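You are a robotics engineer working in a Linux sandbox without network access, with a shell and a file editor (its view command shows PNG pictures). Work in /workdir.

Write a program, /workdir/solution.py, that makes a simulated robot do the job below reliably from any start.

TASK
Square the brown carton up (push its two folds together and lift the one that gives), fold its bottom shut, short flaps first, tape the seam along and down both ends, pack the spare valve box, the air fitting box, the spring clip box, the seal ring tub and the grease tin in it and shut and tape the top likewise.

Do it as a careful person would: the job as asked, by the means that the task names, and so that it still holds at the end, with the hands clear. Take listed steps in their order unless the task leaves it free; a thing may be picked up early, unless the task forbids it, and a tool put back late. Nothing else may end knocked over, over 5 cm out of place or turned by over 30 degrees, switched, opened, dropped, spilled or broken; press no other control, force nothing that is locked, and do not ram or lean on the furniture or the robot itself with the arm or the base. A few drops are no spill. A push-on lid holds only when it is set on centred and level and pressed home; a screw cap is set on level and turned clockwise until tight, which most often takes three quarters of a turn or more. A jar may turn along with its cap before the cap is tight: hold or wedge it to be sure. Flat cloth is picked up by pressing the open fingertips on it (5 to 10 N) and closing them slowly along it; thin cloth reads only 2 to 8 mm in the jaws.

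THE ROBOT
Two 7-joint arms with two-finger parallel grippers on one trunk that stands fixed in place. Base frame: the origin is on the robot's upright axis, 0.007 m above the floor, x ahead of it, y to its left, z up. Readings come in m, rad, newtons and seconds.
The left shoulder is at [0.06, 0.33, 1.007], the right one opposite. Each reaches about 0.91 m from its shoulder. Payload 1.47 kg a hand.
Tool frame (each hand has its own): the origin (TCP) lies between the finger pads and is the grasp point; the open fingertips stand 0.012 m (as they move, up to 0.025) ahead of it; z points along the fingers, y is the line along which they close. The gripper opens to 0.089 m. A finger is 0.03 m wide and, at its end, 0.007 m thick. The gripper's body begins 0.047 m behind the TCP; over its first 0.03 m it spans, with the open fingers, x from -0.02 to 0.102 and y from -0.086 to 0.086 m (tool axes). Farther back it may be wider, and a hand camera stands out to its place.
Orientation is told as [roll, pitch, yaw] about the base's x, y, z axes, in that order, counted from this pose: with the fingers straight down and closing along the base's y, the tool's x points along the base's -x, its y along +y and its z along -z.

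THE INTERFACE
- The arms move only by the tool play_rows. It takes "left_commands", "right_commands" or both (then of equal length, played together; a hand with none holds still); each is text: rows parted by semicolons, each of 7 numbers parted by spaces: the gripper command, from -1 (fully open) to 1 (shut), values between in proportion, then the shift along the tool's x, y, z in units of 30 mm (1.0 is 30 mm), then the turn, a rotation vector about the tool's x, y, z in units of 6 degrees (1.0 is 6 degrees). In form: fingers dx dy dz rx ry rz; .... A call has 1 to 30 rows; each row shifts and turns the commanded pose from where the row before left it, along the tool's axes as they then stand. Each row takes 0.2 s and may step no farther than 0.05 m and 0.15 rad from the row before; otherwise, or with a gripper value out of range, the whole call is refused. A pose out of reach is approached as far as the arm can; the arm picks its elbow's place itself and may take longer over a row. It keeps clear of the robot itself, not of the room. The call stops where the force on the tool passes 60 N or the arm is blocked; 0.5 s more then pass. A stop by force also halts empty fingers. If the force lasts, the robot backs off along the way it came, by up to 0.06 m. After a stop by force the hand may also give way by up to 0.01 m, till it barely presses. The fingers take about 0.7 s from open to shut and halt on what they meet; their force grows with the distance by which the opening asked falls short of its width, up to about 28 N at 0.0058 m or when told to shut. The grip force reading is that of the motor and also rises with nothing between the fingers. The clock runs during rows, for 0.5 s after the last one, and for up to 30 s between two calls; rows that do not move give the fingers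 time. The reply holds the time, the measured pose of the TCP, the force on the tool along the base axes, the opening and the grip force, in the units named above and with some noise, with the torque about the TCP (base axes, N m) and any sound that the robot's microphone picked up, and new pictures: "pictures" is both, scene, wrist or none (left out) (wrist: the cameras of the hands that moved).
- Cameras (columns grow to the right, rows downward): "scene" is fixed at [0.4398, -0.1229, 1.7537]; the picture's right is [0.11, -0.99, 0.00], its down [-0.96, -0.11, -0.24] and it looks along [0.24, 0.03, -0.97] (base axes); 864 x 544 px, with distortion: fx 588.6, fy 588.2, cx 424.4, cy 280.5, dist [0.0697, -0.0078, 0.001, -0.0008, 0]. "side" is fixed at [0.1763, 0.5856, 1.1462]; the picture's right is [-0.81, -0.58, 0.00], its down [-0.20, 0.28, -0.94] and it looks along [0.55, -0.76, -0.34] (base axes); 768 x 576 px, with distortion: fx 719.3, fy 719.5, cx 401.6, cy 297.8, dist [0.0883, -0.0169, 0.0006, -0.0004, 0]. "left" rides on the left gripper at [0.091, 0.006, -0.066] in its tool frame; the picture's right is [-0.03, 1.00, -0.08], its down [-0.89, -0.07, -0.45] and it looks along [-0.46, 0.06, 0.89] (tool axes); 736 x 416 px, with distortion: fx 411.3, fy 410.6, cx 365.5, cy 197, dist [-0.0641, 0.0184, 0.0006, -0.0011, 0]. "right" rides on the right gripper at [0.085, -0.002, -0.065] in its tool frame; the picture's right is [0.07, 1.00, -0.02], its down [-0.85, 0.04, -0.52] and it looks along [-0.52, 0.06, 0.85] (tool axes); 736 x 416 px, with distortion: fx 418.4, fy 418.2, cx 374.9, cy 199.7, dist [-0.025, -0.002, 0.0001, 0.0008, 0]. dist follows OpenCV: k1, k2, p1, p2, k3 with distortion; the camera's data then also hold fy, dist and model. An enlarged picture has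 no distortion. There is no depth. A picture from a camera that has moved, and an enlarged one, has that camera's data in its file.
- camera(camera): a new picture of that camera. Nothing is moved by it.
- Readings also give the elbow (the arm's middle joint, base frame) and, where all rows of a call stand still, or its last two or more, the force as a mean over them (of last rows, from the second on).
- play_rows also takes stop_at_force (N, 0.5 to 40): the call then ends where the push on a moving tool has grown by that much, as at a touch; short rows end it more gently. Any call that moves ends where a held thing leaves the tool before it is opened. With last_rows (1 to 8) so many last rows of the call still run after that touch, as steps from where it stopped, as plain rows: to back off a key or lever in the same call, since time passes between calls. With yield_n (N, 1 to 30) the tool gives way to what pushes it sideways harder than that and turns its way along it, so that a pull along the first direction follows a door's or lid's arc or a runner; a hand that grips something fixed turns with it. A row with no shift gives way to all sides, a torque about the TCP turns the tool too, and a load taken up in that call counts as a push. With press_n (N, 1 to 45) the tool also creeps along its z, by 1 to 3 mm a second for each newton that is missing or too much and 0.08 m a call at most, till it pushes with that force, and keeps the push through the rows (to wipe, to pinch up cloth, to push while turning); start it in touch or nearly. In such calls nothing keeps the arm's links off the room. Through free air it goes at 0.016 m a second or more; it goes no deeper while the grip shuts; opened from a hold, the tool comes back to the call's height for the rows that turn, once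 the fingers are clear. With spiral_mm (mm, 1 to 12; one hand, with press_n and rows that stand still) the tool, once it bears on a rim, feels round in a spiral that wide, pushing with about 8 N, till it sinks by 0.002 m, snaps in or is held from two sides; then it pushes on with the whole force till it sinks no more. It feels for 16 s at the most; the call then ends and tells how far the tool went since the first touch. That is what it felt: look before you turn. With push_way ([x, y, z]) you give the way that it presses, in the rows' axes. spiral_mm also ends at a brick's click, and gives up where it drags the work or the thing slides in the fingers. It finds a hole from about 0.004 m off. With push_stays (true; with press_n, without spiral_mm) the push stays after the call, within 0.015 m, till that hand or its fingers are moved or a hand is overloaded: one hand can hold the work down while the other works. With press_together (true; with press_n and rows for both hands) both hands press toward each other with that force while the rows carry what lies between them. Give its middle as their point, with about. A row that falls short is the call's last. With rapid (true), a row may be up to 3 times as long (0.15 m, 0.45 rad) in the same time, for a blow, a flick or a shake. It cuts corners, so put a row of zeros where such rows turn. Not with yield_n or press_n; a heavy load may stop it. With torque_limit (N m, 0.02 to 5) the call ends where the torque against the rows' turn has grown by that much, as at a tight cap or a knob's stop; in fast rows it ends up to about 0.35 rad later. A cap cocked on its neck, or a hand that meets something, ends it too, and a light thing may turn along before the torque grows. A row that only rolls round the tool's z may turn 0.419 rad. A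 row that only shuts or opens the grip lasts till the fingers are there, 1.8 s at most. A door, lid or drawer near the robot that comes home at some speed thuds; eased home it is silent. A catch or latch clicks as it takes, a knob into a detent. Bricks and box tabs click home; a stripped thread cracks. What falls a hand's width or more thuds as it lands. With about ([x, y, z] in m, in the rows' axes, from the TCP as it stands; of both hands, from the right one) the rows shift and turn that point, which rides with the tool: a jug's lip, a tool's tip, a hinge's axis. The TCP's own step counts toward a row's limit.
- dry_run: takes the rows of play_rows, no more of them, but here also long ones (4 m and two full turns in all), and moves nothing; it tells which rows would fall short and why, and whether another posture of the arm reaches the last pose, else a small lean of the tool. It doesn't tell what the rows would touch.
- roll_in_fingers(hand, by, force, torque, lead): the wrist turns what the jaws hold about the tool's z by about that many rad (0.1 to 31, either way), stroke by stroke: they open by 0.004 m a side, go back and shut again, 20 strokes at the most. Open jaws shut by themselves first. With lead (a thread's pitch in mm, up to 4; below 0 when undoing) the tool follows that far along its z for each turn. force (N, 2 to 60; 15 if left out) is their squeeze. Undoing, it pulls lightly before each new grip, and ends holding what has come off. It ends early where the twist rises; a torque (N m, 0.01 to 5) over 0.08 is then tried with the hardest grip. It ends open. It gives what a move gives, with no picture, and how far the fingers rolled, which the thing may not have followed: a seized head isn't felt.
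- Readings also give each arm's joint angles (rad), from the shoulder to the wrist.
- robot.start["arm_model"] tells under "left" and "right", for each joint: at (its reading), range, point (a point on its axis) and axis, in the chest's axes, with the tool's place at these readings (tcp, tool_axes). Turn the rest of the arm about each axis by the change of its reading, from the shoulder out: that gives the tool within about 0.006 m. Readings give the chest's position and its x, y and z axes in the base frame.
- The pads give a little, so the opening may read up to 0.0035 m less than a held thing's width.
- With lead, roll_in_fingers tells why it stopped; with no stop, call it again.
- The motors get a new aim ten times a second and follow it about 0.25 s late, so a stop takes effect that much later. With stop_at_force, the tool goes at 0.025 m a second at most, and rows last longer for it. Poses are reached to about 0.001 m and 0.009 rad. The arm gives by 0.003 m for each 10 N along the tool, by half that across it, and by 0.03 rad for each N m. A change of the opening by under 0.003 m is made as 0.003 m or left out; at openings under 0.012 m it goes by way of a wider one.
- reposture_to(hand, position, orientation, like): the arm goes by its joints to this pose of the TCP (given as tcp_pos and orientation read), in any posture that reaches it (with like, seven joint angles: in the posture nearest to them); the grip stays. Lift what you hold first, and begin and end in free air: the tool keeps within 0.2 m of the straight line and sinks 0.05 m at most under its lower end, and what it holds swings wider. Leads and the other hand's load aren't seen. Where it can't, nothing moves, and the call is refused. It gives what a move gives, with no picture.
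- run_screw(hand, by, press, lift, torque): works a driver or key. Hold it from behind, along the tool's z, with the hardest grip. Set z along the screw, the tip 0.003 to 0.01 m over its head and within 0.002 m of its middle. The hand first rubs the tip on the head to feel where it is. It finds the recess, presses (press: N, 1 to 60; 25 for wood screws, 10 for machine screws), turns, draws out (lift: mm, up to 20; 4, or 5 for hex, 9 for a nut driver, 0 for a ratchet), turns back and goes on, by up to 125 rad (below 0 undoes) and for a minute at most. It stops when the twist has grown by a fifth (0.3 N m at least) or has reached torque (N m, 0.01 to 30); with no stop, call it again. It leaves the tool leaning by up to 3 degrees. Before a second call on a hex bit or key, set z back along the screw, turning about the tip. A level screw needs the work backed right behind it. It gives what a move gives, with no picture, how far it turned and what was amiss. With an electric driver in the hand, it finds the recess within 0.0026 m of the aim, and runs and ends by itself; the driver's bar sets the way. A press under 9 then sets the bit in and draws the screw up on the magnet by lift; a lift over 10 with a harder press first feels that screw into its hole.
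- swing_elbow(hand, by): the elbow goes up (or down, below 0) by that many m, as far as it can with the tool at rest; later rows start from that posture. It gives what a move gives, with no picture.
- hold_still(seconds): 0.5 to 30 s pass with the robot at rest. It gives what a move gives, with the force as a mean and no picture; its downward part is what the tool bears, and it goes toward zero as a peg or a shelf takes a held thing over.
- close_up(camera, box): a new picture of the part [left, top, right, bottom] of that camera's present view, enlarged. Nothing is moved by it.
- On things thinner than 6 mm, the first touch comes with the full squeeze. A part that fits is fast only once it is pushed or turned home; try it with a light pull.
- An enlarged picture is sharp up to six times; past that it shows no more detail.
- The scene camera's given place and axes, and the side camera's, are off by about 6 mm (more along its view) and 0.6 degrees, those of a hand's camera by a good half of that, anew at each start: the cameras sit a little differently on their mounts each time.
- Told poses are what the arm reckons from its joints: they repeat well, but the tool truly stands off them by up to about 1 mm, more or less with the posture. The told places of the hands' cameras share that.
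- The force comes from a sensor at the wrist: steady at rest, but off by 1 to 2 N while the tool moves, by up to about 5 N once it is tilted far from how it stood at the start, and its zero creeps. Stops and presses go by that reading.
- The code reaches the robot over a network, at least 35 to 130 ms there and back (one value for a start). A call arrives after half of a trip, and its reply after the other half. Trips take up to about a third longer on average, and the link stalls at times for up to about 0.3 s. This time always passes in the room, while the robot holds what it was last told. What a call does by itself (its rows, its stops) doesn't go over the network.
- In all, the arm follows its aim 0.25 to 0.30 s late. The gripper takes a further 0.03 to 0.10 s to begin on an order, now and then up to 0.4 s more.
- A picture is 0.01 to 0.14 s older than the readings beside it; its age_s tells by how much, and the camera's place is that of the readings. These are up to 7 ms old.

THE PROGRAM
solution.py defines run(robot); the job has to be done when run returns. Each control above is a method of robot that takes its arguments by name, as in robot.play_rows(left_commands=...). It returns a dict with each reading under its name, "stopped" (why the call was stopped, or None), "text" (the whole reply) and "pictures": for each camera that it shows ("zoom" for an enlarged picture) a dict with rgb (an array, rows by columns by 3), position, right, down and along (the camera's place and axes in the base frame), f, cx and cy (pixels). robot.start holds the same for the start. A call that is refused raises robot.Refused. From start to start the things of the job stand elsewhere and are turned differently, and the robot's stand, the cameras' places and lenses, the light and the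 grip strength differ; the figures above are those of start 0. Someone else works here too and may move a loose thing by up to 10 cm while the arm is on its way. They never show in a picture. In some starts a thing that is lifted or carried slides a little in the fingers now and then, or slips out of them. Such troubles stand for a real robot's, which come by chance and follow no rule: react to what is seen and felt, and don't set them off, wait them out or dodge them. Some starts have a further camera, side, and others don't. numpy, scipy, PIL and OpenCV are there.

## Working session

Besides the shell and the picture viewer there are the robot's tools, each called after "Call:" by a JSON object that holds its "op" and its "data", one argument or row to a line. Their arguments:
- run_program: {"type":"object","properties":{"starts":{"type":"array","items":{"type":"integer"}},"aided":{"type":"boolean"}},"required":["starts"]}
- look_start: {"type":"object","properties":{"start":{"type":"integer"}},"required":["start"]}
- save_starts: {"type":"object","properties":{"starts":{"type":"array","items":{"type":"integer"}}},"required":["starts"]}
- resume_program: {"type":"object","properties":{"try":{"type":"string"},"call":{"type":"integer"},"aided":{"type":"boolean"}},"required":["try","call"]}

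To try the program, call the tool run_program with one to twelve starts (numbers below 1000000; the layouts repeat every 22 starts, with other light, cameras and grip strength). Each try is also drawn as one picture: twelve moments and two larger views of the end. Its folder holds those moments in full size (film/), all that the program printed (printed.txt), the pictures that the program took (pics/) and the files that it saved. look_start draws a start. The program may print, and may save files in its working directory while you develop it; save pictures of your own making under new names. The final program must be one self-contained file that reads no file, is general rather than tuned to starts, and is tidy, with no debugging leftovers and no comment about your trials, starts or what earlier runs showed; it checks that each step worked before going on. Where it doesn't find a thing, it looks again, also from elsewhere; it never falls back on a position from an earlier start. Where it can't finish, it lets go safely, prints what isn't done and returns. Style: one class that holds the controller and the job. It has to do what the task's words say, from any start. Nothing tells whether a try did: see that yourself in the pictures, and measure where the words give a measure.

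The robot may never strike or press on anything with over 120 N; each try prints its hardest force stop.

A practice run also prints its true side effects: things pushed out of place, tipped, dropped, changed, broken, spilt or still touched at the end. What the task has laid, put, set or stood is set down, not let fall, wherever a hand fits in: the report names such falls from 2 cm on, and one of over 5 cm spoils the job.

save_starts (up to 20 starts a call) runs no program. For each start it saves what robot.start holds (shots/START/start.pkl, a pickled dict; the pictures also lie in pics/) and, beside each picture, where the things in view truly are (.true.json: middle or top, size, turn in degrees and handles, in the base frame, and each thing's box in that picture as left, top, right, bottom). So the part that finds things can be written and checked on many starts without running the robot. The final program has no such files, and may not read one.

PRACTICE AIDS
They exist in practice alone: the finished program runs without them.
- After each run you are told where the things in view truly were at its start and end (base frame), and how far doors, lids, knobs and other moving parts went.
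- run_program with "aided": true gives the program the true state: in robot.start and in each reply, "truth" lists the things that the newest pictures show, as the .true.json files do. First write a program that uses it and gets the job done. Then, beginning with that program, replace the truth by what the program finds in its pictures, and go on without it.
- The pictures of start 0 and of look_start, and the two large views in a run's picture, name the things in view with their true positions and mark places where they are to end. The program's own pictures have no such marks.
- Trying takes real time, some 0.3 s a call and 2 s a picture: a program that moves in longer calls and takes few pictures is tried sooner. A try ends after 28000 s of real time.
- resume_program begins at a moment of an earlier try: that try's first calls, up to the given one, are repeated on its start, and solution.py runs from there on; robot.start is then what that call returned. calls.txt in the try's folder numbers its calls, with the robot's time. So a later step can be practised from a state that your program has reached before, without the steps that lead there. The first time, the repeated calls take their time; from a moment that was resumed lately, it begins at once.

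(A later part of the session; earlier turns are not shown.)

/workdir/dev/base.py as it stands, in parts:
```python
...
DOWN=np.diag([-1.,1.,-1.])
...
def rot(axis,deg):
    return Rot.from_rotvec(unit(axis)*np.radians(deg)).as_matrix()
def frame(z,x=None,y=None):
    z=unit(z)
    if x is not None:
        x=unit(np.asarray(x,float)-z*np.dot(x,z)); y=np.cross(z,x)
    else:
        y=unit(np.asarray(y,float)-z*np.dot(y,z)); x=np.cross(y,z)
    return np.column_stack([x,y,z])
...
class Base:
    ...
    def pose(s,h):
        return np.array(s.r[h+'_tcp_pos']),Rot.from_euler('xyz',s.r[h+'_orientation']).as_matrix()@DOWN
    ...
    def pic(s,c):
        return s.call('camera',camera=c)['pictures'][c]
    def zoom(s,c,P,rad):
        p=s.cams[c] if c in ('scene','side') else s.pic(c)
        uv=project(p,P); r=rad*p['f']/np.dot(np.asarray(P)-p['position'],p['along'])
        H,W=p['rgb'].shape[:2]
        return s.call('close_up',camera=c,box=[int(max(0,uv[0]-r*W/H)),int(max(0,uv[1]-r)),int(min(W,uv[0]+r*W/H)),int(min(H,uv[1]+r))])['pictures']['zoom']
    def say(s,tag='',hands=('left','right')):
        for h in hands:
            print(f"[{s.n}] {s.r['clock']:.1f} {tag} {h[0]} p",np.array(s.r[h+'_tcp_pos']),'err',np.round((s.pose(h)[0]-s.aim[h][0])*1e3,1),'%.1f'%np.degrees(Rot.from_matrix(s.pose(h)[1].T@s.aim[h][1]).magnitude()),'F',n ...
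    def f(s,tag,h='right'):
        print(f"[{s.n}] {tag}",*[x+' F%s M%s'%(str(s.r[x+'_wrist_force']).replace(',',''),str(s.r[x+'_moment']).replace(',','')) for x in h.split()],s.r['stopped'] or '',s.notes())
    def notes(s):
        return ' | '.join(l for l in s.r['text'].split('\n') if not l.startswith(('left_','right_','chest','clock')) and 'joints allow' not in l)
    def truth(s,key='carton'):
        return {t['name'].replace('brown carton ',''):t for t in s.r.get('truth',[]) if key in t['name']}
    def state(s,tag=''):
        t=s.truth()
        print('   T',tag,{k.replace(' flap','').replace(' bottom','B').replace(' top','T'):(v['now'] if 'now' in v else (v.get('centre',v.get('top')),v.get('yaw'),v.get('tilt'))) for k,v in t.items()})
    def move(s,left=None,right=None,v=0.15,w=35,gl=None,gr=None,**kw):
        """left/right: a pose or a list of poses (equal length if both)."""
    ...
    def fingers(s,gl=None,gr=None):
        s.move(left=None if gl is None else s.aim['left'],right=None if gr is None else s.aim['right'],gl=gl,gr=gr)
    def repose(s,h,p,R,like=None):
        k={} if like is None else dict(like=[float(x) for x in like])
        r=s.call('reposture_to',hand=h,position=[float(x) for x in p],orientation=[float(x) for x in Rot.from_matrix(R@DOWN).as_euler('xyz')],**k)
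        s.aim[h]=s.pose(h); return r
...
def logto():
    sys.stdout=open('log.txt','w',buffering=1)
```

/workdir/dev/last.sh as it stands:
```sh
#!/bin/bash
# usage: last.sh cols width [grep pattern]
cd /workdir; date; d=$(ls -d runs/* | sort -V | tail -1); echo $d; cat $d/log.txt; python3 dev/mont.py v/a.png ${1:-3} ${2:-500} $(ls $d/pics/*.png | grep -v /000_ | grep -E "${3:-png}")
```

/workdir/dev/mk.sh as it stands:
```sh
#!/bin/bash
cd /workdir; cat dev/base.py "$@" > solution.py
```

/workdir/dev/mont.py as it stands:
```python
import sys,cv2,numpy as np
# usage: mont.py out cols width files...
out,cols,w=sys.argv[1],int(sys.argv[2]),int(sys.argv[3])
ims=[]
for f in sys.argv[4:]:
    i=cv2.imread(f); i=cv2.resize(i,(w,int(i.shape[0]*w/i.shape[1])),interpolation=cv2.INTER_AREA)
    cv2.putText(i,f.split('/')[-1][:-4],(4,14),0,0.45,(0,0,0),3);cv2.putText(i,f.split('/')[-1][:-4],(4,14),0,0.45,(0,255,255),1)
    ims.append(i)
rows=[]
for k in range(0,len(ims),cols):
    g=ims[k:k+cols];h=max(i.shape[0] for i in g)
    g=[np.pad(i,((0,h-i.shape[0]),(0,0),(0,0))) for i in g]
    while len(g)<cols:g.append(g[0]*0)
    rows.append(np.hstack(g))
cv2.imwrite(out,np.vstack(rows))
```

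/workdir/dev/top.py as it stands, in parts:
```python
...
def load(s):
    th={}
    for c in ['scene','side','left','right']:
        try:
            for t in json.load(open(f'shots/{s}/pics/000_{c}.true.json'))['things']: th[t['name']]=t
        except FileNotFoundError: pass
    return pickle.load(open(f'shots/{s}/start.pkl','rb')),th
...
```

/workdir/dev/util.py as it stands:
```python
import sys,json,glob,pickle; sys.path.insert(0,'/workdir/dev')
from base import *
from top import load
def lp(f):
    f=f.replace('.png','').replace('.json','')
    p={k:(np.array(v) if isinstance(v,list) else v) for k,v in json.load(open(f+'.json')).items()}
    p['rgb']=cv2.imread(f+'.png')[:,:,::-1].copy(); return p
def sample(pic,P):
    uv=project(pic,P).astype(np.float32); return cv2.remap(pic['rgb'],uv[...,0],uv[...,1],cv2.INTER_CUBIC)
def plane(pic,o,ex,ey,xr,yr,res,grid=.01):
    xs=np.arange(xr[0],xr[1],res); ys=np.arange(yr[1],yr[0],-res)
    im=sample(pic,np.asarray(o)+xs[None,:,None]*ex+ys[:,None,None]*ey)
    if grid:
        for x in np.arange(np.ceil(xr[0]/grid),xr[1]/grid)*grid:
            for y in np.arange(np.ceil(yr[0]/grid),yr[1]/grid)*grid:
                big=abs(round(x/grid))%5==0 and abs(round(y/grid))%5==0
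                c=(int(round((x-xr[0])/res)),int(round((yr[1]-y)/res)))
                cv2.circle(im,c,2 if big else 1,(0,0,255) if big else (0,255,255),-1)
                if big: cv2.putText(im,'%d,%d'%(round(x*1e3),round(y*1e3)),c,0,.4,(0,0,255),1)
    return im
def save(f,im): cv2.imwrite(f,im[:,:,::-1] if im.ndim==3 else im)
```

View /workdir/v/a.png

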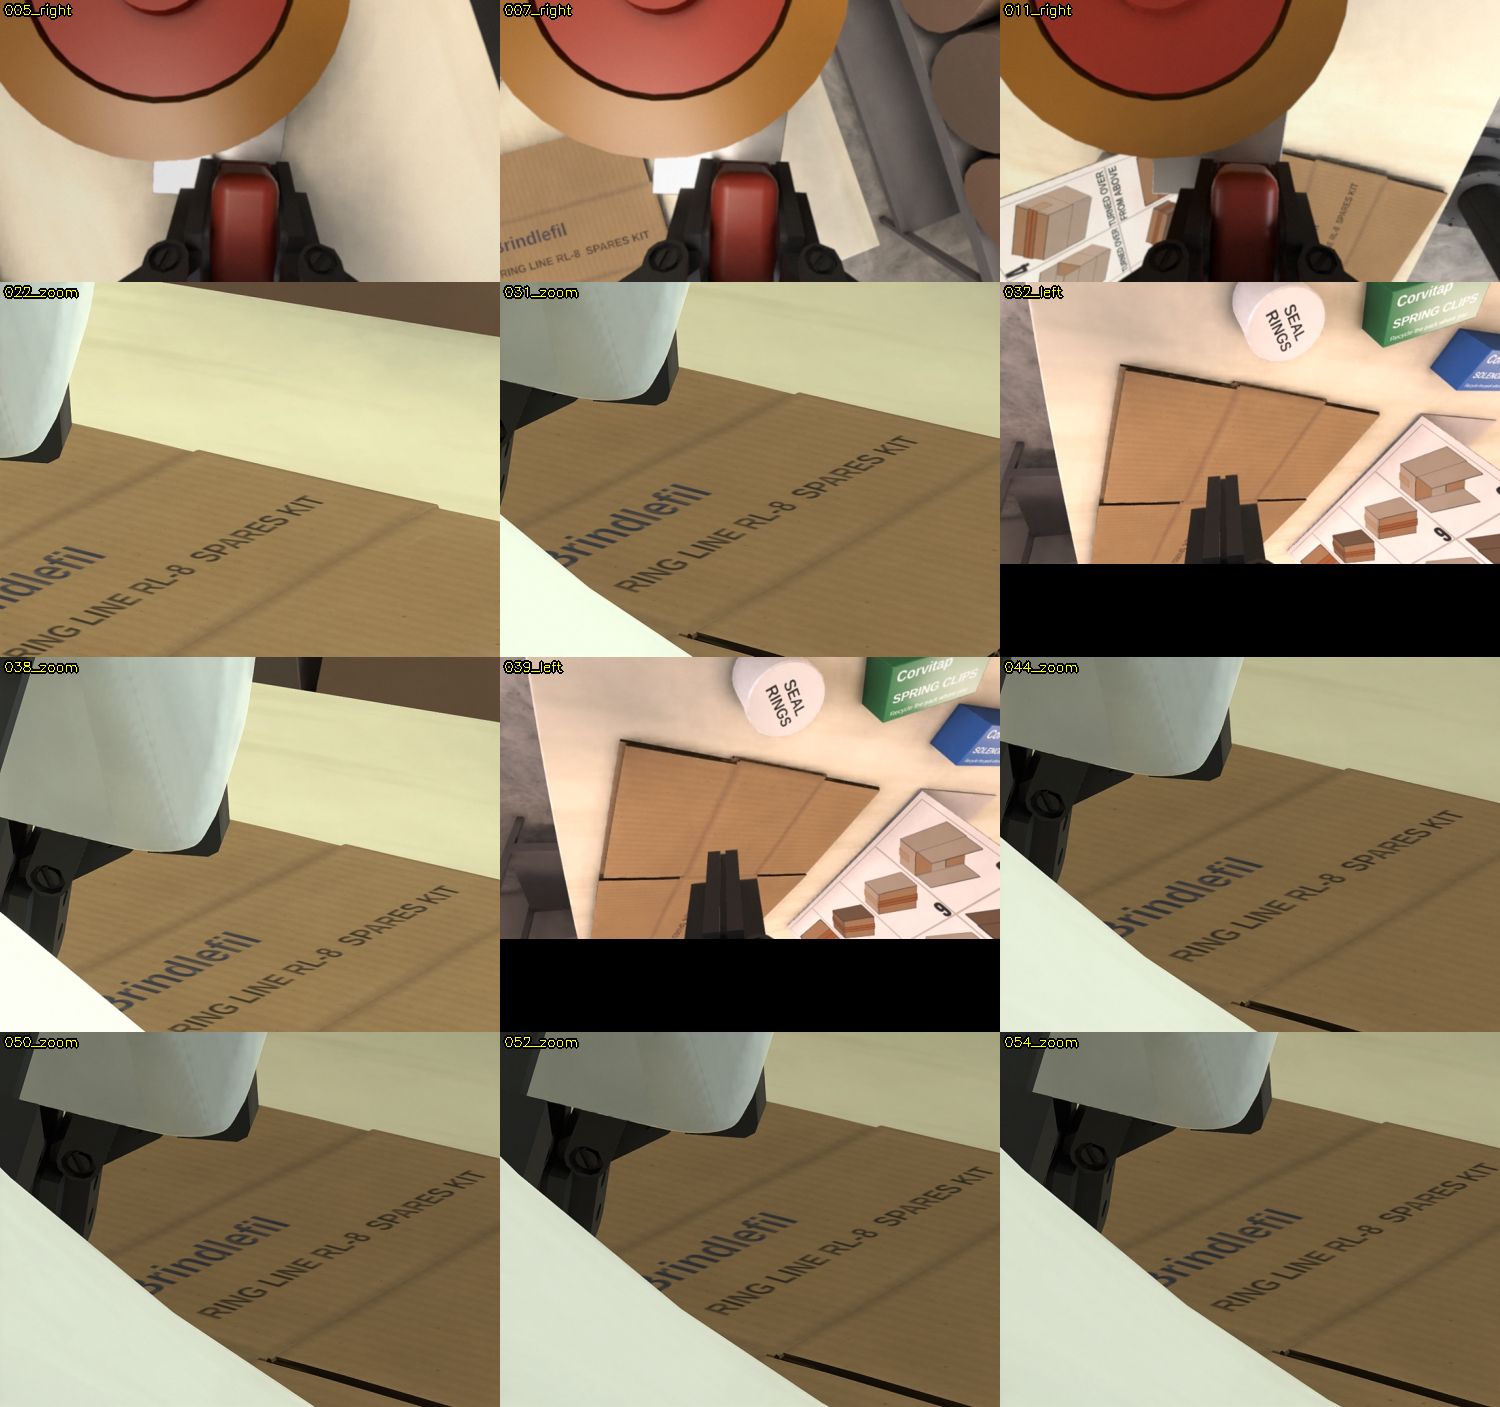

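```bash
cd /workdir && sed -i 's|cat $d/log.txt;|cat $d/log.txt; rm -f v/a.png;|; s|python3 dev/mont.py|python3 dev/mont.py 2>/dev/null|' dev/last.sh && cat >> dev/base.py <<'E'
def gunframe(d,al,n=Z):
    c,s_=np.cos(np.radians(al)),np.sin(np.radians(al))
    x=-(d*c+n*s_); y=-d*s_+n*c
    return np.column_stack([x,y,np.cross(x,y)])
def run(robot):
    logto()
    s=Base(robot); s.cams=robot.start.get('pictures') or {}
    for c in ('scene','side'):
        if c not in s.cams: s.cams[c]=s.pic(c)
    try: main(s)
    except Exception:
        import traceback; print(traceback.format_exc(limit=2)[-700:])
E
cat > dev/e1.py <<'E'
def main(s):
    G=rot(Z,-20.8); g0=np.array([.744,-.55,.782])+G@[.1415,-.0505,0]
    gp=np.array([-.187,.033,0.0]); Rg=rot(Y,-30)@rot(Z,180)@DOWN
    def gun(c,Gn): return (np.array(c)+Gn@gp,Gn@Rg)
    s.repose('right',*gun(g0+[0,0,.15],G),like=[-.3,.3,0,1.9,0,.4,0])
    s.move(right=[gun(g0+G@[-.03,0,.06],G),gun(g0,G)],gr=.05)
    s.fingers(gr=0)
    s.move(right=gun(g0+[0,0,.2],G))
    d=-X
    s.move(right=gun([.8,-.3,1.0],gunframe(d,20))); s.say('',['right'])
    Gn=gunframe(d,70)
    c=np.array([.77,-.26,.766+.012])
    s.move(right=gun(c+[0,0,.05],Gn)); s.say('',['right']); s.pic('right'); print(s.truth('gun'))
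    RL=frame([.5,-1,-1],x=[0,0,1])
    s.repose('left',[.62,-.0,.95],RL,like=[.5,0,0,1.5,0,.3,0]); s.fingers(gl=0); s.move(left=([.6,-.04,.81],RL)); s.move(left=([.6,-.04,.76],RL),v=.02,stop_at_force=15); s.say('',['left']); print(s.notes())
    s.move(right=gun(c+[0,0,.008],Gn)); s.say('',['right'])
    for dz in (.004,.002,0,-.002):
        s.move(right=gun(c+[0,0,dz],Gn)); s.f('dz%g'%dz)
    c=c+[0,0,-.002]
    s.zoom('side',c,.07)
    for dy in (.003,.006,.01,.02,.04,.06,.08):
        s.move(right=gun(c+d*dy,Gn),v=.04); s.f('dy%g'%dy)
    c=c+d*.08
    s.zoom('side',c,.07)
    for dz in (.005,.01,.02,.04):
        s.move(right=gun(c+(d+Z)*dz,Gn),v=.04); s.f('up%g'%dz)
    c=c+(d+Z)*.04
    s.zoom('side',c-d*.04,.07)
    for dz in (.01,.02,.03):
        s.move(right=gun(c+[0,0,-dz],Gn),v=.04); s.f('dn%g'%dz)
    c=c+[0,0,-.03]
    s.zoom('side',c-d*.04,.07)
    for al in (100,120,130,140,150,160):
        c=c+d*.005
        s.move(right=gun(c+[0,0,max(0,al-120)*.001],gunframe(d,al)),v=.04); s.f('al%g'%al)
        if al>130: s.zoom('side',c-d*.04,.07)
E
dev/mk.sh dev/e1.py; python3 dev/mock.py 2>&1 | grep -v "F\[0 0" | tail -8
```

```text
[11] 15.0  l p [ 0.6  -0.04  0.76] err [0. 0. 0.] 0.0 F [0 0 0] M [0 0 0] o 0.0  [0.3, 0.8, 0.3, 1.8, 1.8, 0.3, -2.4]

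[12] 15.9  r p [ 0.737 -0.26   0.973] err [-0.1 -0.  -0. ] 0.0 F [0 0 0] M [0 0 0] o 0.0  [-0.4, 0.8, 0.3, 1.3, 1.0, 1.3, 0.8]
Traceback (most recent call last):
  File "<string>", line 150, in run
  File "<string>", line 187, in main
RuntimeError: ['right hand out of reach row 2 err 0.004 q [-0.34  1.38  0.9   0.32  0.18  1.79  1.79]']
```

```bash
cd /workdir && sed -i 's/c=np.array(\[.77,-.26/c=np.array([.64,-.26/' dev/e1.py; dev/mk.sh dev/e1.py; python3 dev/mock.py 2>&1 | tail -3
```

```text
  File "<string>", line 187, in main
RuntimeError: ['right hand out of reach row 2 err 0.002 q [-0.38  1.5   0.99  0.34  0.14  2.    2.22]']
```

Call:
{"op": "run_program", "data": {
  "starts": [0],
  "aided": true
}}

```text
start 0: the program ran to its end; ended at 53 s after 40 calls; force stops 0; side effects: sp carton left bottom is still touched; sp gun is still touched; picture: runs/008_start0/film.png
truly, at the start (base frame, m): brown carton middle [0.663, -0.14, 0.755], turned -93.0 degrees; spare valve box middle [0.867, 0.066, 0.772], turned 9.0 degrees; brown carton inside top [0.618, -0.138, 0.841], turned -93.0 degrees; air fitting box middle [0.684, 0.23, 0.77], turned -161.0 degrees; spring clip box middle [0.73, 0.094, 0.768], turned 33.0 degrees; seal ring tub middle [0.617, 0.053, 0.773], turned -44.0 degrees; grease tin middle [0.535, 0.214, 0.769], turned -116.0 degrees; brown carton back bottom flap middle [0.56, -0.305, 0.764], turned to 0.0 degrees (shut 90.0, open 0.0); brown carton front bottom flap middle [0.569, -0.135, 0.755], turned to 0.0 degrees (shut 90.0, open 0.0); brown carton right bottom flap middle [0.562, -0.34, 0.758], turned to -0.0 degrees (shut 90.0, open 0.0); brown carton left bottom flap middle [0.575, -0.1, 0.761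], turned to 0.0 degrees (shut 90.0, open 0.0); brown carton back wall middle [0.654, -0.31, 0.764], turned to 178.0 degrees (shut 90.0, open 0.0); brown carton left wall middle [0.664, -0.105, 0.761], turned to 2.0 degrees (shut 90.0, open 0.0); brown carton back top flap middle [0.747, -0.315, 0.764], turned to 0.0 degrees (shut 90.0, open 0.0)
truly, at the end (base frame, m): brown carton middle [0.663, -0.141, 0.755], turned -93.0 degrees; spare valve box middle [0.867, 0.066, 0.772], turned 9.0 degrees; brown carton inside top [0.618, -0.139, 0.841], turned -93.0 degrees; air fitting box middle [0.684, 0.23, 0.77], turned -161.0 degrees; spring clip box middle [0.73, 0.094, 0.768], turned 33.0 degrees; seal ring tub middle [0.617, 0.053, 0.773], turned -44.0 degrees; grease tin middle [0.535, 0.214, 0.769], turned -116.0 degrees; brown carton left bottom flap middle [0.575, -0.101, 0.761], turned to 0.3 degrees (shut 90.0, open 0.0); red tape gun middle [0.638, -0.257, 0.857], turned 175.0 degrees; brown carton left wall middle [0.665, -0.106, 0.761], turned to 2.0 degrees (shut 90.0, open 0.0); brown carton front bottom flap middle [0.569, -0.136, 0.755], turned to -0.0 degrees (shut 90.0, open 0.0); brown carton back wall middle [0.654, -0.311, 0.764], turned to 178.0 degrees (shut 90.0, open 0.0); brown carton back top flap middle [0.748, -0.316, 0.764], turned to 0.0 degrees (shut 90.0, open 0.0); brown carton left top flap middle [0.755, -0.111, 0.761], turned to 0.0 degrees (shut 90.0, open 0.0); brown carton back bottom flap middle [0.56, -0.306, 0.764], turned to 0.4 degrees (shut 90.0, open 0.0); brown carton front top flap middle [0.757, -0.146, 0.755], turned to -0.0 degrees (shut 90.0, open 0.0)
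truly, parts that move: brown carton back bottom flap turns from 90 (shut) to 0 (open) degrees: 0 at the start, 0 to 0.5 on the way, 0.4 at the end; brown carton front bottom flap turns from 90 (shut) to 0 (open) degrees: 0 at the start, 0 to 0 on the way, -0 at the end; brown carton right bottom flap turns from 90 (shut) to 0 (open) degrees: -0 at the start, -0.1 to -0 on the way, -0.1 at the end; brown carton left bottom flap turns from 90 (shut) to 0 (open) degrees: 0 at the start, 0 to 0.3 on the way, 0.3 at the end; brown carton back wall turns from 90 (shut) to 0 (open) degrees: 178 at the start, 178 to 178 on the way, 178 at the end; brown carton left wall turns from 90 (shut) to 0 (open) degrees: 2 at the start, 2 to 2 on the way, 2 at the end; brown carton back top flap turns from 90 (shut) to 0 (open) degrees: 0 at the start, 0 to 0 on the way, 0 at the end; brown carton front top flap turns from 90 (shut) to 0 (open) degrees: 0 at the start, 0 to 0 on the way, -0 at the end
```

```bash
cd /workdir; dev/last.sh 3 500 zoom
```

```text
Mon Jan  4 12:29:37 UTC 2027
runs/008_start0
[5] 12.3  r p [ 0.6354 -0.2986  1.0939] err [-0.2  1.4 -1.1] 0.6 F [ 1.1 -0.1 -6.7] M [0.44 0.09 0.14] o 0.022  [-0.6, 0.2, 0.3, 2.0, 1.5, 1.3, -0.2]
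[6] 14.6  r p [ 0.6072 -0.2596  1.0142] err [ 0.1  0.4 -0.8] 0.6 F [ 0.9 -0.3 -6.4] M [0.36 0.15 0.09] o 0.022  [-0.5, 0.3, 0.3, 1.9, 1.1, 1.3, 0.7]
{'red tape gun': {'name': 'red tape gun', 'centre': [0.64, -0.256, 0.977], 'size': [0.307, 0.125, 0.058], 'yaw': 10.0, 'tilt': 93, 'foot_top_z': [0.81, 1.143], 'handles': [[0.591, -0.262, 1.058]]}}
[11] 23.5  l p [ 0.6012 -0.0402  0.7886] err [0. 0. 0.] 0.0 F [-0.5  0.1  2.3] M [0.12 0.02 0.04] o 0.0 stopped in row 10 (left hand): the force on the tool changed by as much as was asked; the commanded pose now lies on the row's line, as far along as the tool got [-0.3, 1.0, 0.9, 2.0, 0.2, -0.2, -1.1]
stopped in row 10 (left hand): the force on the tool changed by as much as was asked; the commanded pose now lies on the row's line, as far along as the tool got
[12] 24.5  r p [ 0.6065 -0.2597  0.9718] err [-0.6  0.3 -1.2] 0.5 F [ 1.   0.1 -6.4] M [0.32 0.16 0.11] o 0.022  [-0.5, 0.3, 0.3, 1.9, 1.1, 1.3, 0.6]
[13] dz0.004 right F[1.0 -0.3 -6.5] M[0.36 0.15 0.12]  
[14] dz0.002 right F[0.8 -0.2 -4.5] M[0.33 0.07 0.08]  
[15] dz0 right F[-0.1 -0.2 0.3] M[0.34 0.06 0.08]  
[16] dz-0.002 right F[0.0 -0.3 3.1] M[0.36 -0.05 0.09]  
[18] dy0.003 right F[1.9 0.1 1.1] M[0.36 -0.3 0.11]  
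[19] dy0.006 right F[1.6 0.1 1.2] M[0.39 -0.27 0.12]  
[20] dy0.01 right F[1.8 0.4 0.6] M[0.36 -0.28 0.11]  
[21] dy0.02 right F[1.7 0.0 1.1] M[0.36 -0.27 0.12]  
[22] dy0.04 right F[2.3 -0.3 1.4] M[0.34 -0.41 0.1]  
[23] dy0.06 right F[1.8 0.3 1.7] M[0.35 -0.34 0.1]  
[24] dy0.08 right F[1.6 -0.1 1.9] M[0.31 -0.33 0.09]  
[26] up0.005 right F[0.8 0.0 -6.2] M[0.35 0.14 0.08]  
[27] up0.01 right F[0.8 0.1 -6.4] M[0.33 0.15 0.08]  
[28] up0.02 right F[1.0 -0.2 -6.5] M[0.36 0.16 0.12]  
[29] up0.04 right F[0.9 -0.2 -6.9] M[0.42 0.14 0.11]  
[31] dn0.01 right F[0.9 -0.2 -6.5] M[0.37 0.15 0.11]  
[32] dn0.02 right F[0.9 0.0 -6.4] M[0.33 0.14 0.1]  
[33] dn0.03 right F[1.0 -0.3 -6.4] M[0.36 0.16 0.11]  
[35] al100 right F[1.1 0.0 -5.8] M[0.24 0.09 0.1]  
[36] al120 right F[0.8 0.3 -5.4] M[0.17 -0.03 0.09]  
[37] al130 right F[1.1 -0.4 -5.3] M[0.19 -0.07 0.09]  
[38] al140 right F[0.6 0.3 -5.5] M[0.18 -0.12 0.1]  
Traceback (most recent call last):
  File "solution.py", line 150, in run
    try: main(s)
         ~~~~^^^
  File "solution.py", line 187, in main
    s.move(right=gun(c+[0,0,max(0,al-120)*.001],gunframe(d,al)),v=.04); s.f('al%g'%al)
    ~~~~~~^^^^^^^^^^^^^^^^^^^^^^^^^^^^^^^^^^^^^^^^^^^^^^^^^^^^^^^^^^^^
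RuntimeError: ['left_joint angles: [-0.257, 0.958, 0.892, 2.014, 0.171, -0.187, -1.134]', 'right_joint angles: [-0.412, 1.459, 0.93, 0.431, 0.197, 1.967, 2.194]', 'right hand out of reach, approached as far as the arm can: row 1 (row 1: the arm is stretched; short by 0.009 m and 0.07 rad)']
```

View /workdir/v/a.png

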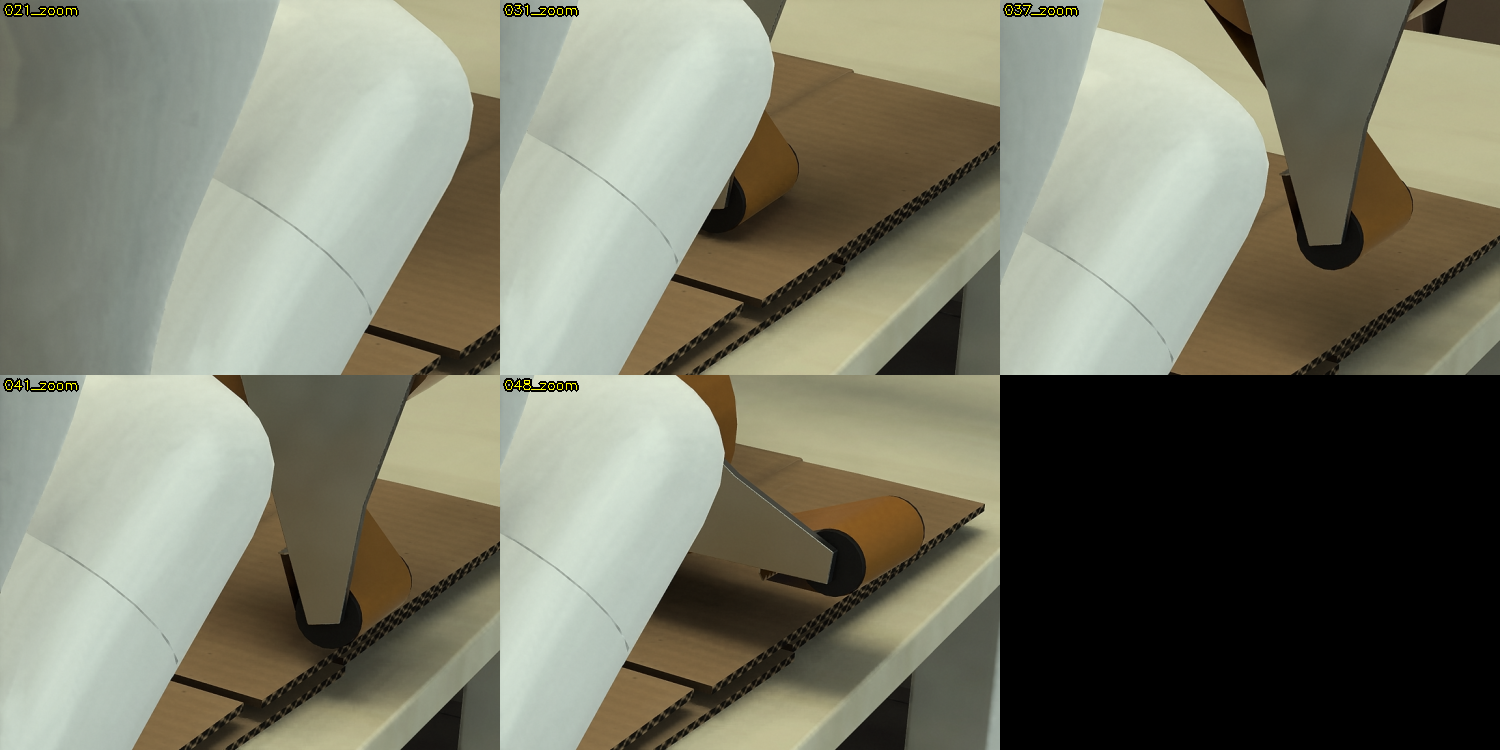

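Call:
{"op": "save_starts", "data": {
  "starts": [22,44,31,53,33,36,1000,1001,1002,1003,1004,1005]
}}

```text
shots/22: start.pkl, pics/000_scene.true.json, pics/000_right.true.json, pics/000_left.true.json, pics/000_side.true.json
shots/44: start.pkl, pics/000_scene.true.json, pics/000_right.true.json, pics/000_left.true.json, pics/000_side.true.json
shots/31: start.pkl, pics/000_scene.true.json, pics/000_right.true.json, pics/000_left.true.json, pics/000_side.true.json
shots/53: start.pkl, pics/000_scene.true.json, pics/000_right.true.json, pics/000_left.true.json, pics/000_side.true.json
shots/33: start.pkl, pics/000_scene.true.json, pics/000_right.true.json, pics/000_left.true.json, pics/000_side.true.json
shots/36: start.pkl, pics/000_scene.true.json, pics/000_right.true.json, pics/000_left.true.json, pics/000_side.true.json
shots/1000: start.pkl, pics/000_scene.true.json, pics/000_right.true.json, pics/000_left.true.json, pics/000_side.true.json
shots/1001: start.pkl, pics/000_scene.true.json, pics/000_right.true.json, pics/000_left.true.json, pics/000_side.true.json
shots/1002: start.pkl, pics/000_scene.true.json, pics/000_right.true.json, pics/000_left.true.json, pics/000_side.true.json
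shots/1003: start.pkl, pics/000_scene.true.json, pics/000_right.true.json, pics/000_left.true.json, pics/000_side.true.json
shots/1004: start.pkl, pics/000_scene.true.json, pics/000_right.true.json, pics/000_left.true.json, pics/000_side.true.json
shots/1005: start.pkl, pics/000_scene.true.json, pics/000_right.true.json, pics/000_left.true.json, pics/000_side.true.json
```

```bash
cd /workdir
python3 -c "
import sys; sys.path.insert(0,'dev')
from util import *
for s in (0,22,44,9,31,53,11,33,1001):
    st,th=load(s); c=th['brown carton']
    print(s,list(st['pictures'])[3:],c['centre'],c['size'],c['yaw'],st['pictures']['scene']['position'],[(k[:3],v['centre'][:2],v['yaw']) for k,v in th.items() if 'carton' not in k],th['spare valve box']['size'])
"
```

```text
0 ['side'] [0.663, -0.14, 0.755] [0.24, 0.101, 0.004] -93.0 [ 0.4398 -0.1229  1.7537] [('spa', [0.867, 0.066], 9.0), ('air', [0.684, 0.23], -161.0), ('spr', [0.73, 0.094], 33.0), ('sea', [0.617, 0.053], -44.0), ('gre', [0.535, 0.214], -116.0)] [0.096, 0.047, 0.039]
22 ['side'] [0.663, -0.14, 0.755] [0.24, 0.101, 0.004] -93.0 [ 0.4911 -0.1922  1.759 ] [('spa', [0.867, 0.066], 9.0), ('air', [0.684, 0.23], -161.0), ('spr', [0.73, 0.094], 33.0), ('sea', [0.617, 0.053], -44.0), ('gre', [0.535, 0.214], -116.0)] [0.096, 0.047, 0.039]
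44 ['side'] [0.663, -0.14, 0.755] [0.24, 0.101, 0.004] -93.0 [0.3686 0.04   1.9216] [('spa', [0.867, 0.066], 9.0), ('air', [0.684, 0.23], -161.0), ('spr', [0.73, 0.094], 33.0), ('sea', [0.617, 0.053], -44.0), ('gre', [0.535, 0.214], -116.0)] [0.096, 0.047, 0.039]
9 ['side'] [0.674, -0.221, 0.768] [0.24, 0.101, 0.004] -98.0 [0.8311 0.1134 1.9867] [('spa', [0.889, -0.028], 75.0), ('air', [0.573, -0.027], 158.0), ('spr', [0.624, 0.13], 127.0), ('sea', [0.728, 0.167], 5.0), ('gre', [0.842, 0.061], 71.0)] [0.088, 0.043, 0.035]Traceback (most recent call last):
  File "<string>", line 5, in <module>
    st,th=load(s); c=th['brown carton']
                     ~~^^^^^^^^^^^^^^^^
KeyError: 'brown carton'
```

```bash
cd /workdir && python3 -c "
import sys; sys.path.insert(0,'dev')
from util import *
for s in (31,53,11,33,1001):
    st,th=load(s)
    print(s,list(st['pictures'])[3:],st['pictures']['scene']['position'],[(k[:3],v['centre'],v['yaw']) for k,v in th.items() if 'carton' not in k][:2],st['left_tcp_pos'])
"
cat > dev/e2.py <<'E'
def outward(yaw,tilt): return rot(Z,yaw)@rot(Y,-tilt)@rot(Z,180)@DOWN
def main(s):
    T=s.truth(''); zt=.753
    s.repose('left',[.55,.2,.98],outward(0,10),like=[.2,0,0,1.9,0,1,0])
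    for name,to,yaw,tilt in (('seal ring tub',[.56,.32],-20,10),('spring clip box',[.68,.35],33,15),('spare valve box',[.8,.30],9,45)):
        t=T[name]; p=np.array(t['centre']); p[2]=zt+.026; R=outward(yaw,tilt); w=t['size'][1]
        s.move(left=[(p+[-.02,0,.08],R),(p,R)],gl=w+.025,v=.2); s.fingers(gl=w-.003); print(name,w,s.r['left_opening'],s.r['left_finger_force'])
        q=np.array([*to,p[2]+.001]); Q=outward(0,tilt)
        s.move(left=[(p+[-.02,0,.08],R),(q+[0,0,.08],Q),(q,Q)],v=.2); s.fingers(gl=w+.02); s.move(left=(q+[0,0,.08],Q))
    u=rot(Z,-93.1)@X; a=np.cross(Z,u)   # u: left->right, a: away from robot
    f=np.array([.663,-.14,zt])-u*.12     # left fold hinge
    RL=frame(-Z+u*np.tan(np.radians(20)),x=-u); RR=frame(-Z-u*np.tan(np.radians(0)),x=u)
    tip=np.array([-.015,0,.021])
    def at(p,R): return (p-R@tip,R)
    s.move(left=at(f-u*.02+Z*.1,RL),gl=.055); s.say('',['left'])
    s.move(right=at(f+u*.43+Z*.1,RR),gr=.055); s.say('',['right'])
    s.pic('side')
    s.move(left=at(f-u*.02+Z*.01,RL)); s.move(left=at(f-u*.02-Z*.01,RL),v=.01,stop_at_force=3); s.say('',['left']); print(s.pose('left')[0]+RL@tip)
    s.move(right=at(f+u*.43+Z*.01,RR)); s.move(right=at(f+u*.43-Z*.01,RR),v=.01,stop_at_force=3); s.say('',['right']); print(s.pose('right')[0]+RR@tip)
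    s.move(left=[at(f-u*.02+Z*.006,RL),at(f-u*.002+Z*.006,RL)],right=[at(f+u*.43+Z*.002,RR),at(f+u*.418+Z*.002,RR)])
    for k in range(12):
        s.move(right=at(f+u*(.416-k*.001)+Z*.002,RR)); s.f('push%d'%k,'left right')
        if s.r['right_wrist_force'][1]<-8: break
    s.pic('scene'); s.state()
    p0=s.aim['right'][0]+RR@tip; c=p0-.17*u*np.cos(np.radians(2))-.17*Z*np.sin(np.radians(2))
    for th in (5,10,20,30,45,60):
        t=np.radians(th)
        s.move(right=at(c+.17*(u*np.cos(t)+Z*np.sin(t)),RR),v=.05); s.f('th%d'%th,'left right')
        if th in (10,30,60): s.pic('scene'); s.state()
    s.pic('side')
E
python3 - <<'E'
f='/workdir/dev/base.py'; t=open(f).read()
t=t.replace("for k,v in t.items()})","for k,v in t.items() if k!='inside' and abs(v.get('now',9))>1})")
t=t.replace("s.r['stopped'] or ''","(s.r['stopped'] or '')[:60]").replace("and 'joints allow' not in l)","and 'joints allow' not in l and 'as was asked' not in l)")
open(f,'w').write(t)
E
dev/mk.sh dev/e2.py; python3 dev/mock.py 2>&1 | grep -v "F\[0 0" | tail -8
```

```text
31 ['side'] [ 0.3912 -0.0366  1.9624] [('spa', [0.889, -0.028, 0.783], 75.0), ('air', [0.573, -0.027, 0.782], 158.0)] [0.4807, 0.6291, 1.0332]
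53 ['side'] [0.761  0.1258 1.9895] [('spa', [0.889, -0.028, 0.783], 75.0), ('air', [0.573, -0.027, 0.782], 158.0)] [0.3863, 0.5625, 1.0807]
11 ['side'] [ 0.3873 -0.5366  1.7615] [('spa', [0.686, -0.008, 0.783], 0.0), ('air', [0.696, 0.098, 0.781], 49.0)] [0.4562, 0.0793, 1.0466]
33 ['side'] [ 0.3686 -0.0503  1.8051] [('spa', [0.686, -0.008, 0.783], 0.0), ('air', [0.696, 0.098, 0.781], 49.0)] [0.3874, 0.0573, 1.0655]
1001 ['side'] [ 0.4219 -0.2567  1.8323] [('spa', [0.686, -0.008, 0.783], 0.0), ('air', [0.696, 0.098, 0.781], 49.0)] [0.3839, 0.0729, 1.0917]
spring clip box 0.045 0.04200018 0
spare valve box 0.047 0.04399995600000001 0
[17] 27.0  l p [0.6717 0.0211 0.8676] err [-0.1  0.   0. ] 0.0 F [0 0 0] M [0 0 0] o 0.055000056  [0.3, 0.8, 0.1, 1.3, 0.3, 1.0, 1.7]
Traceback (most recent call last):
  File "<string>", line 150, in run
  File "<string>", line 168, in main
RuntimeError: ['right hand out of reach row 6 err 0.026 q [ 2.06 -1.68 -1.    1.92 -1.47  2.15 -3.03]']
```

```bash
cd /workdir && sed -i "s|^    for name,to,yaw|    s.repose('right',[.55,-.35,.98],outward(0,10),like=[0,0,0,1.9,0,1,0])\n&|" dev/e2.py; dev/mk.sh dev/e2.py; python3 dev/mock.py 2>&1 | grep -v "F\[0 0" | tail -3 | cut -c1-200
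```

```text
   T  {'brown carton': ([0.663, -0.14, 0.755], -93.0, 0), 'back wall': 178.0, 'left wall': 2.0}
   T  {'brown carton': ([0.663, -0.14, 0.755], -93.0, 0), 'back wall': 178.0, 'left wall': 2.0}
   T  {'brown carton': ([0.663, -0.14, 0.755], -93.0, 0), 'back wall': 178.0, 'left wall': 2.0}
```

Call:
{"op": "run_program", "data": {
  "starts": [0],
  "aided": true
}}

```text
start 0: the program ran to its end; ended at 69 s after 48 calls; force stops 0; side effects: the hand isn't clear of sp carton; picture: runs/010_start0/film.png
truly, at the start (base frame, m): brown carton middle [0.663, -0.14, 0.755], turned -93.0 degrees; spare valve box middle [0.867, 0.066, 0.772], turned 9.0 degrees; brown carton inside top [0.618, -0.138, 0.841], turned -93.0 degrees; air fitting box middle [0.684, 0.23, 0.77], turned -161.0 degrees; spring clip box middle [0.73, 0.094, 0.768], turned 33.0 degrees; seal ring tub middle [0.617, 0.053, 0.773], turned -44.0 degrees; grease tin middle [0.535, 0.214, 0.769], turned -116.0 degrees; brown carton back bottom flap middle [0.56, -0.305, 0.764], turned to 0.0 degrees (shut 90.0, open 0.0); brown carton front bottom flap middle [0.569, -0.135, 0.755], turned to 0.0 degrees (shut 90.0, open 0.0); brown carton right bottom flap middle [0.562, -0.34, 0.758], turned to -0.0 degrees (shut 90.0, open 0.0); brown carton left bottom flap middle [0.575, -0.1, 0.761], turned to 0.0 degrees (shut 90.0, open 0.0); brown carton back wall middle [0.654, -0.31, 0.764], turned to 178.0 degrees (shut 90.0, open 0.0); brown carton left wall middle [0.664, -0.105, 0.761], turned to 2.0 degrees (shut 90.0, open 0.0); brown carton back top flap middle [0.747, -0.315, 0.764], turned to 0.0 degrees (shut 90.0, open 0.0)
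truly, at the end (base frame, m): brown carton middle [0.664, -0.134, 0.755], turned -93.0 degrees; spare valve box middle [0.8, 0.3, 0.772], turned 0.0 degrees; brown carton inside top [0.619, -0.132, 0.841], turned -93.0 degrees; air fitting box middle [0.684, 0.23, 0.77], turned -161.0 degrees; spring clip box middle [0.714, 0.093, 0.768], turned 31.0 degrees; seal ring tub middle [0.561, 0.32, 0.773], turned -24.0 degrees; grease tin middle [0.535, 0.214, 0.769], turned -116.0 degrees; brown carton left wall middle [0.666, -0.099, 0.761], turned to 2.0 degrees (shut 90.0, open 0.0); brown carton left top flap middle [0.755, -0.104, 0.761], turned to 0.0 degrees (shut 90.0, open 0.0); brown carton left bottom flap middle [0.576, -0.094, 0.761], turned to 0.0 degrees (shut 90.0, open 0.0); brown carton right wall middle [0.652, -0.339, 0.758], turned to 2.0 degrees (shut 90.0, open 0.0); brown carton back wall middle [0.654, -0.304, 0.764], turned to 178.0 degrees (shut 90.0, open 0.0); brown carton front top flap middle [0.757, -0.139, 0.755], turned to 0.0 degrees (shut 90.0, open 0.0); brown carton front bottom flap middle [0.57, -0.129, 0.755], turned to 0.0 degrees (shut 90.0, open 0.0); brown carton right top flap middle [0.742, -0.344, 0.758], turned to -0.0 degrees (shut 90.0, open 0.0); brown carton right bottom flap middle [0.562, -0.334, 0.758], turned to -0.0 degrees (shut 90.0, open 0.0)
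truly, parts that move: brown carton back bottom flap turns from 90 (shut) to 0 (open) degrees: 0 at the start, 0 to 0 on the way, 0 at the end; brown carton front bottom flap turns from 90 (shut) to 0 (open) degrees: 0 at the start, 0 to 0 on the way, 0 at the end; brown carton right bottom flap turns from 90 (shut) to 0 (open) degrees: -0 at the start, -0 to -0 on the way, -0 at the end; brown carton left bottom flap turns from 90 (shut) to 0 (open) degrees: 0 at the start, 0 to 0 on the way, 0 at the end; brown carton back wall turns from 90 (shut) to 0 (open) degrees: 178 at the start, 178 to 178 on the way, 178 at the end; brown carton left wall turns from 90 (shut) to 0 (open) degrees: 2 at the start, 2 to 2 on the way, 2 at the end; brown carton back top flap turns from 90 (shut) to 0 (open) degrees: 0 at the start, 0 to 0 on the way, 0 at the end; brown carton left top flap turns from 90 (shut) to 0 (open) degrees: 0 at the start, 0 to 0 on the way, 0 at the end
```

```bash
cd /workdir; dev/last.sh 3 500
```

```text
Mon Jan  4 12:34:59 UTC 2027
runs/010_start0
seal ring tub 0.048 0.0472 17.3
spring clip box 0.045 0.0445 10.4
spare valve box 0.047 0.0464 11.1
[18] 41.2  l p [0.6725 0.0216 0.8682] err [0.8 0.6 0.6] 0.2 F [-0.4 -0.3  0.6] M [ 0.08 -0.05  0.02] o 0.0553  [0.3, 0.8, 0.0, 1.3, 0.4, 1.0, 1.7]
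[19] 44.6  r p [ 0.6463 -0.4632  0.8749] err [0.9 1.3 0.9] 0.3 F [0.  0.1 0. ] M [-0.02  0.    0.02] o 0.0549  [-0.0, 0.5, -0.2, 1.6, 0.1, 1.0, 1.3]
[22] 47.1  l p [0.6728 0.0213 0.7787] err [0. 0. 0.] 0.0 F [ 0.2 -0.4  1.2] M [ 0.09 -0.02 -0.01] o 0.0553 stopped in row 3 (left hand): the force on the tool changed  [0.3, 0.9, 0.1, 1.3, 0.4, 0.9, 1.7]
[0.6716 0.0001 0.7641]
[24] 50.3  r p [ 0.6461 -0.4632  0.7746] err [0. 0. 0.] 0.0 F [-0.1  0.2  0.4] M [-0.02  0.02  0.02] o 0.0549 stopped in row 7 (right hand): the force on the tool changed [-0.1, 0.7, -0.2, 1.7, 0.2, 0.8, 1.3]
[ 0.6469 -0.4482  0.7536]
[26] push0 left F[-0.9 3.1 7.5] M[0.23 0.11 -0.05] right F[0.2 0.1 0.0] M[-0.02 0.04 0.01]  
[27] push1 left F[-0.9 3.2 7.5] M[0.21 0.12 -0.06] right F[0.0 0.0 0.1] M[-0.01 0.0 0.01]  
[28] push2 left F[-0.8 3.2 7.4] M[0.22 0.13 -0.08] right F[-0.1 0.0 0.0] M[0.0 -0.01 0.01]  
[29] push3 left F[-0.8 3.2 7.5] M[0.22 0.11 -0.06] right F[0.1 -0.1 0.0] M[0.01 0.02 0.01]  
[30] push4 left F[-0.7 3.0 7.5] M[0.23 0.13 -0.08] right F[0.1 0.0 -0.1] M[0.01 0.02 0.0]  
[31] push5 left F[-0.8 3.1 7.5] M[0.21 0.11 -0.07] right F[0.0 0.0 -0.1] M[0.0 0.01 0.0]  
[32] push6 left F[-0.8 3.1 7.5] M[0.22 0.11 -0.06] right F[-0.1 -0.5 0.2] M[-0.01 0.0 0.03]  
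[33] push7 left F[-0.9 3.2 7.5] M[0.21 0.11 -0.05] right F[-0.1 -0.6 0.3] M[0.01 0.03 0.02]  
[34] push8 left F[-0.9 3.1 7.4] M[0.22 0.09 -0.05] right F[0.1 -0.3 0.1] M[0.04 0.02 0.01]  
[35] push9 left F[-0.8 3.2 7.4] M[0.21 0.1 -0.07] right F[0.0 -0.3 0.1] M[0.02 0.01 0.01]  
[36] push10 left F[-0.6 3.0 7.2] M[0.21 0.09 -0.05] right F[-0.1 -0.2 0.4] M[-0.02 -0.02 -0.01]  
[37] push11 left F[-0.6 3.0 7.2] M[0.22 0.1 -0.06] right F[0.1 -0.6 0.1] M[0.0 0.02 0.02]  
   T  {'brown carton': ([0.663, -0.135, 0.755], -93.0, 0), 'left wall': 2.0, 'back wall': 178.0}
[39] th5 left F[-0.9 3.1 7.6] M[0.23 0.11 -0.06] right F[0.1 0.1 0.0] M[-0.02 0.02 0.01]  
[40] th10 left F[-0.8 3.0 7.6] M[0.24 0.11 -0.08] right F[0.0 -0.2 -0.1] M[0.02 0.0 0.0]  
   T  {'brown carton': ([0.664, -0.134, 0.755], -93.0, 0), 'left wall': 2.0, 'back wall': 178.0}
[42] th20 left F[-0.7 3.0 7.4] M[0.22 0.11 -0.07] right F[0.1 0.1 -0.3] M[-0.03 0.03 0.01]  
[43] th30 left F[-0.6 2.8 7.3] M[0.23 0.11 -0.07] right F[0.0 -0.2 -0.4] M[0.03 0.0 0.0]  
   T  {'brown carton': ([0.664, -0.134, 0.755], -93.0, 0), 'left wall': 2.0, 'back wall': 178.0}
[45] th45 left F[-0.7 3.0 7.4] M[0.2 0.11 -0.07] right F[0.2 -0.1 -0.1] M[0.01 0.02 0.01]  
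[46] th60 left F[-0.4 2.8 7.0] M[0.2 0.1 -0.05] right F[0.4 0.1 -0.4] M[-0.03 0.06 0.0]  
   T  {'brown carton': ([0.664, -0.134, 0.755], -93.0, 0), 'left wall': 2.0, 'back wall': 178.0}
```

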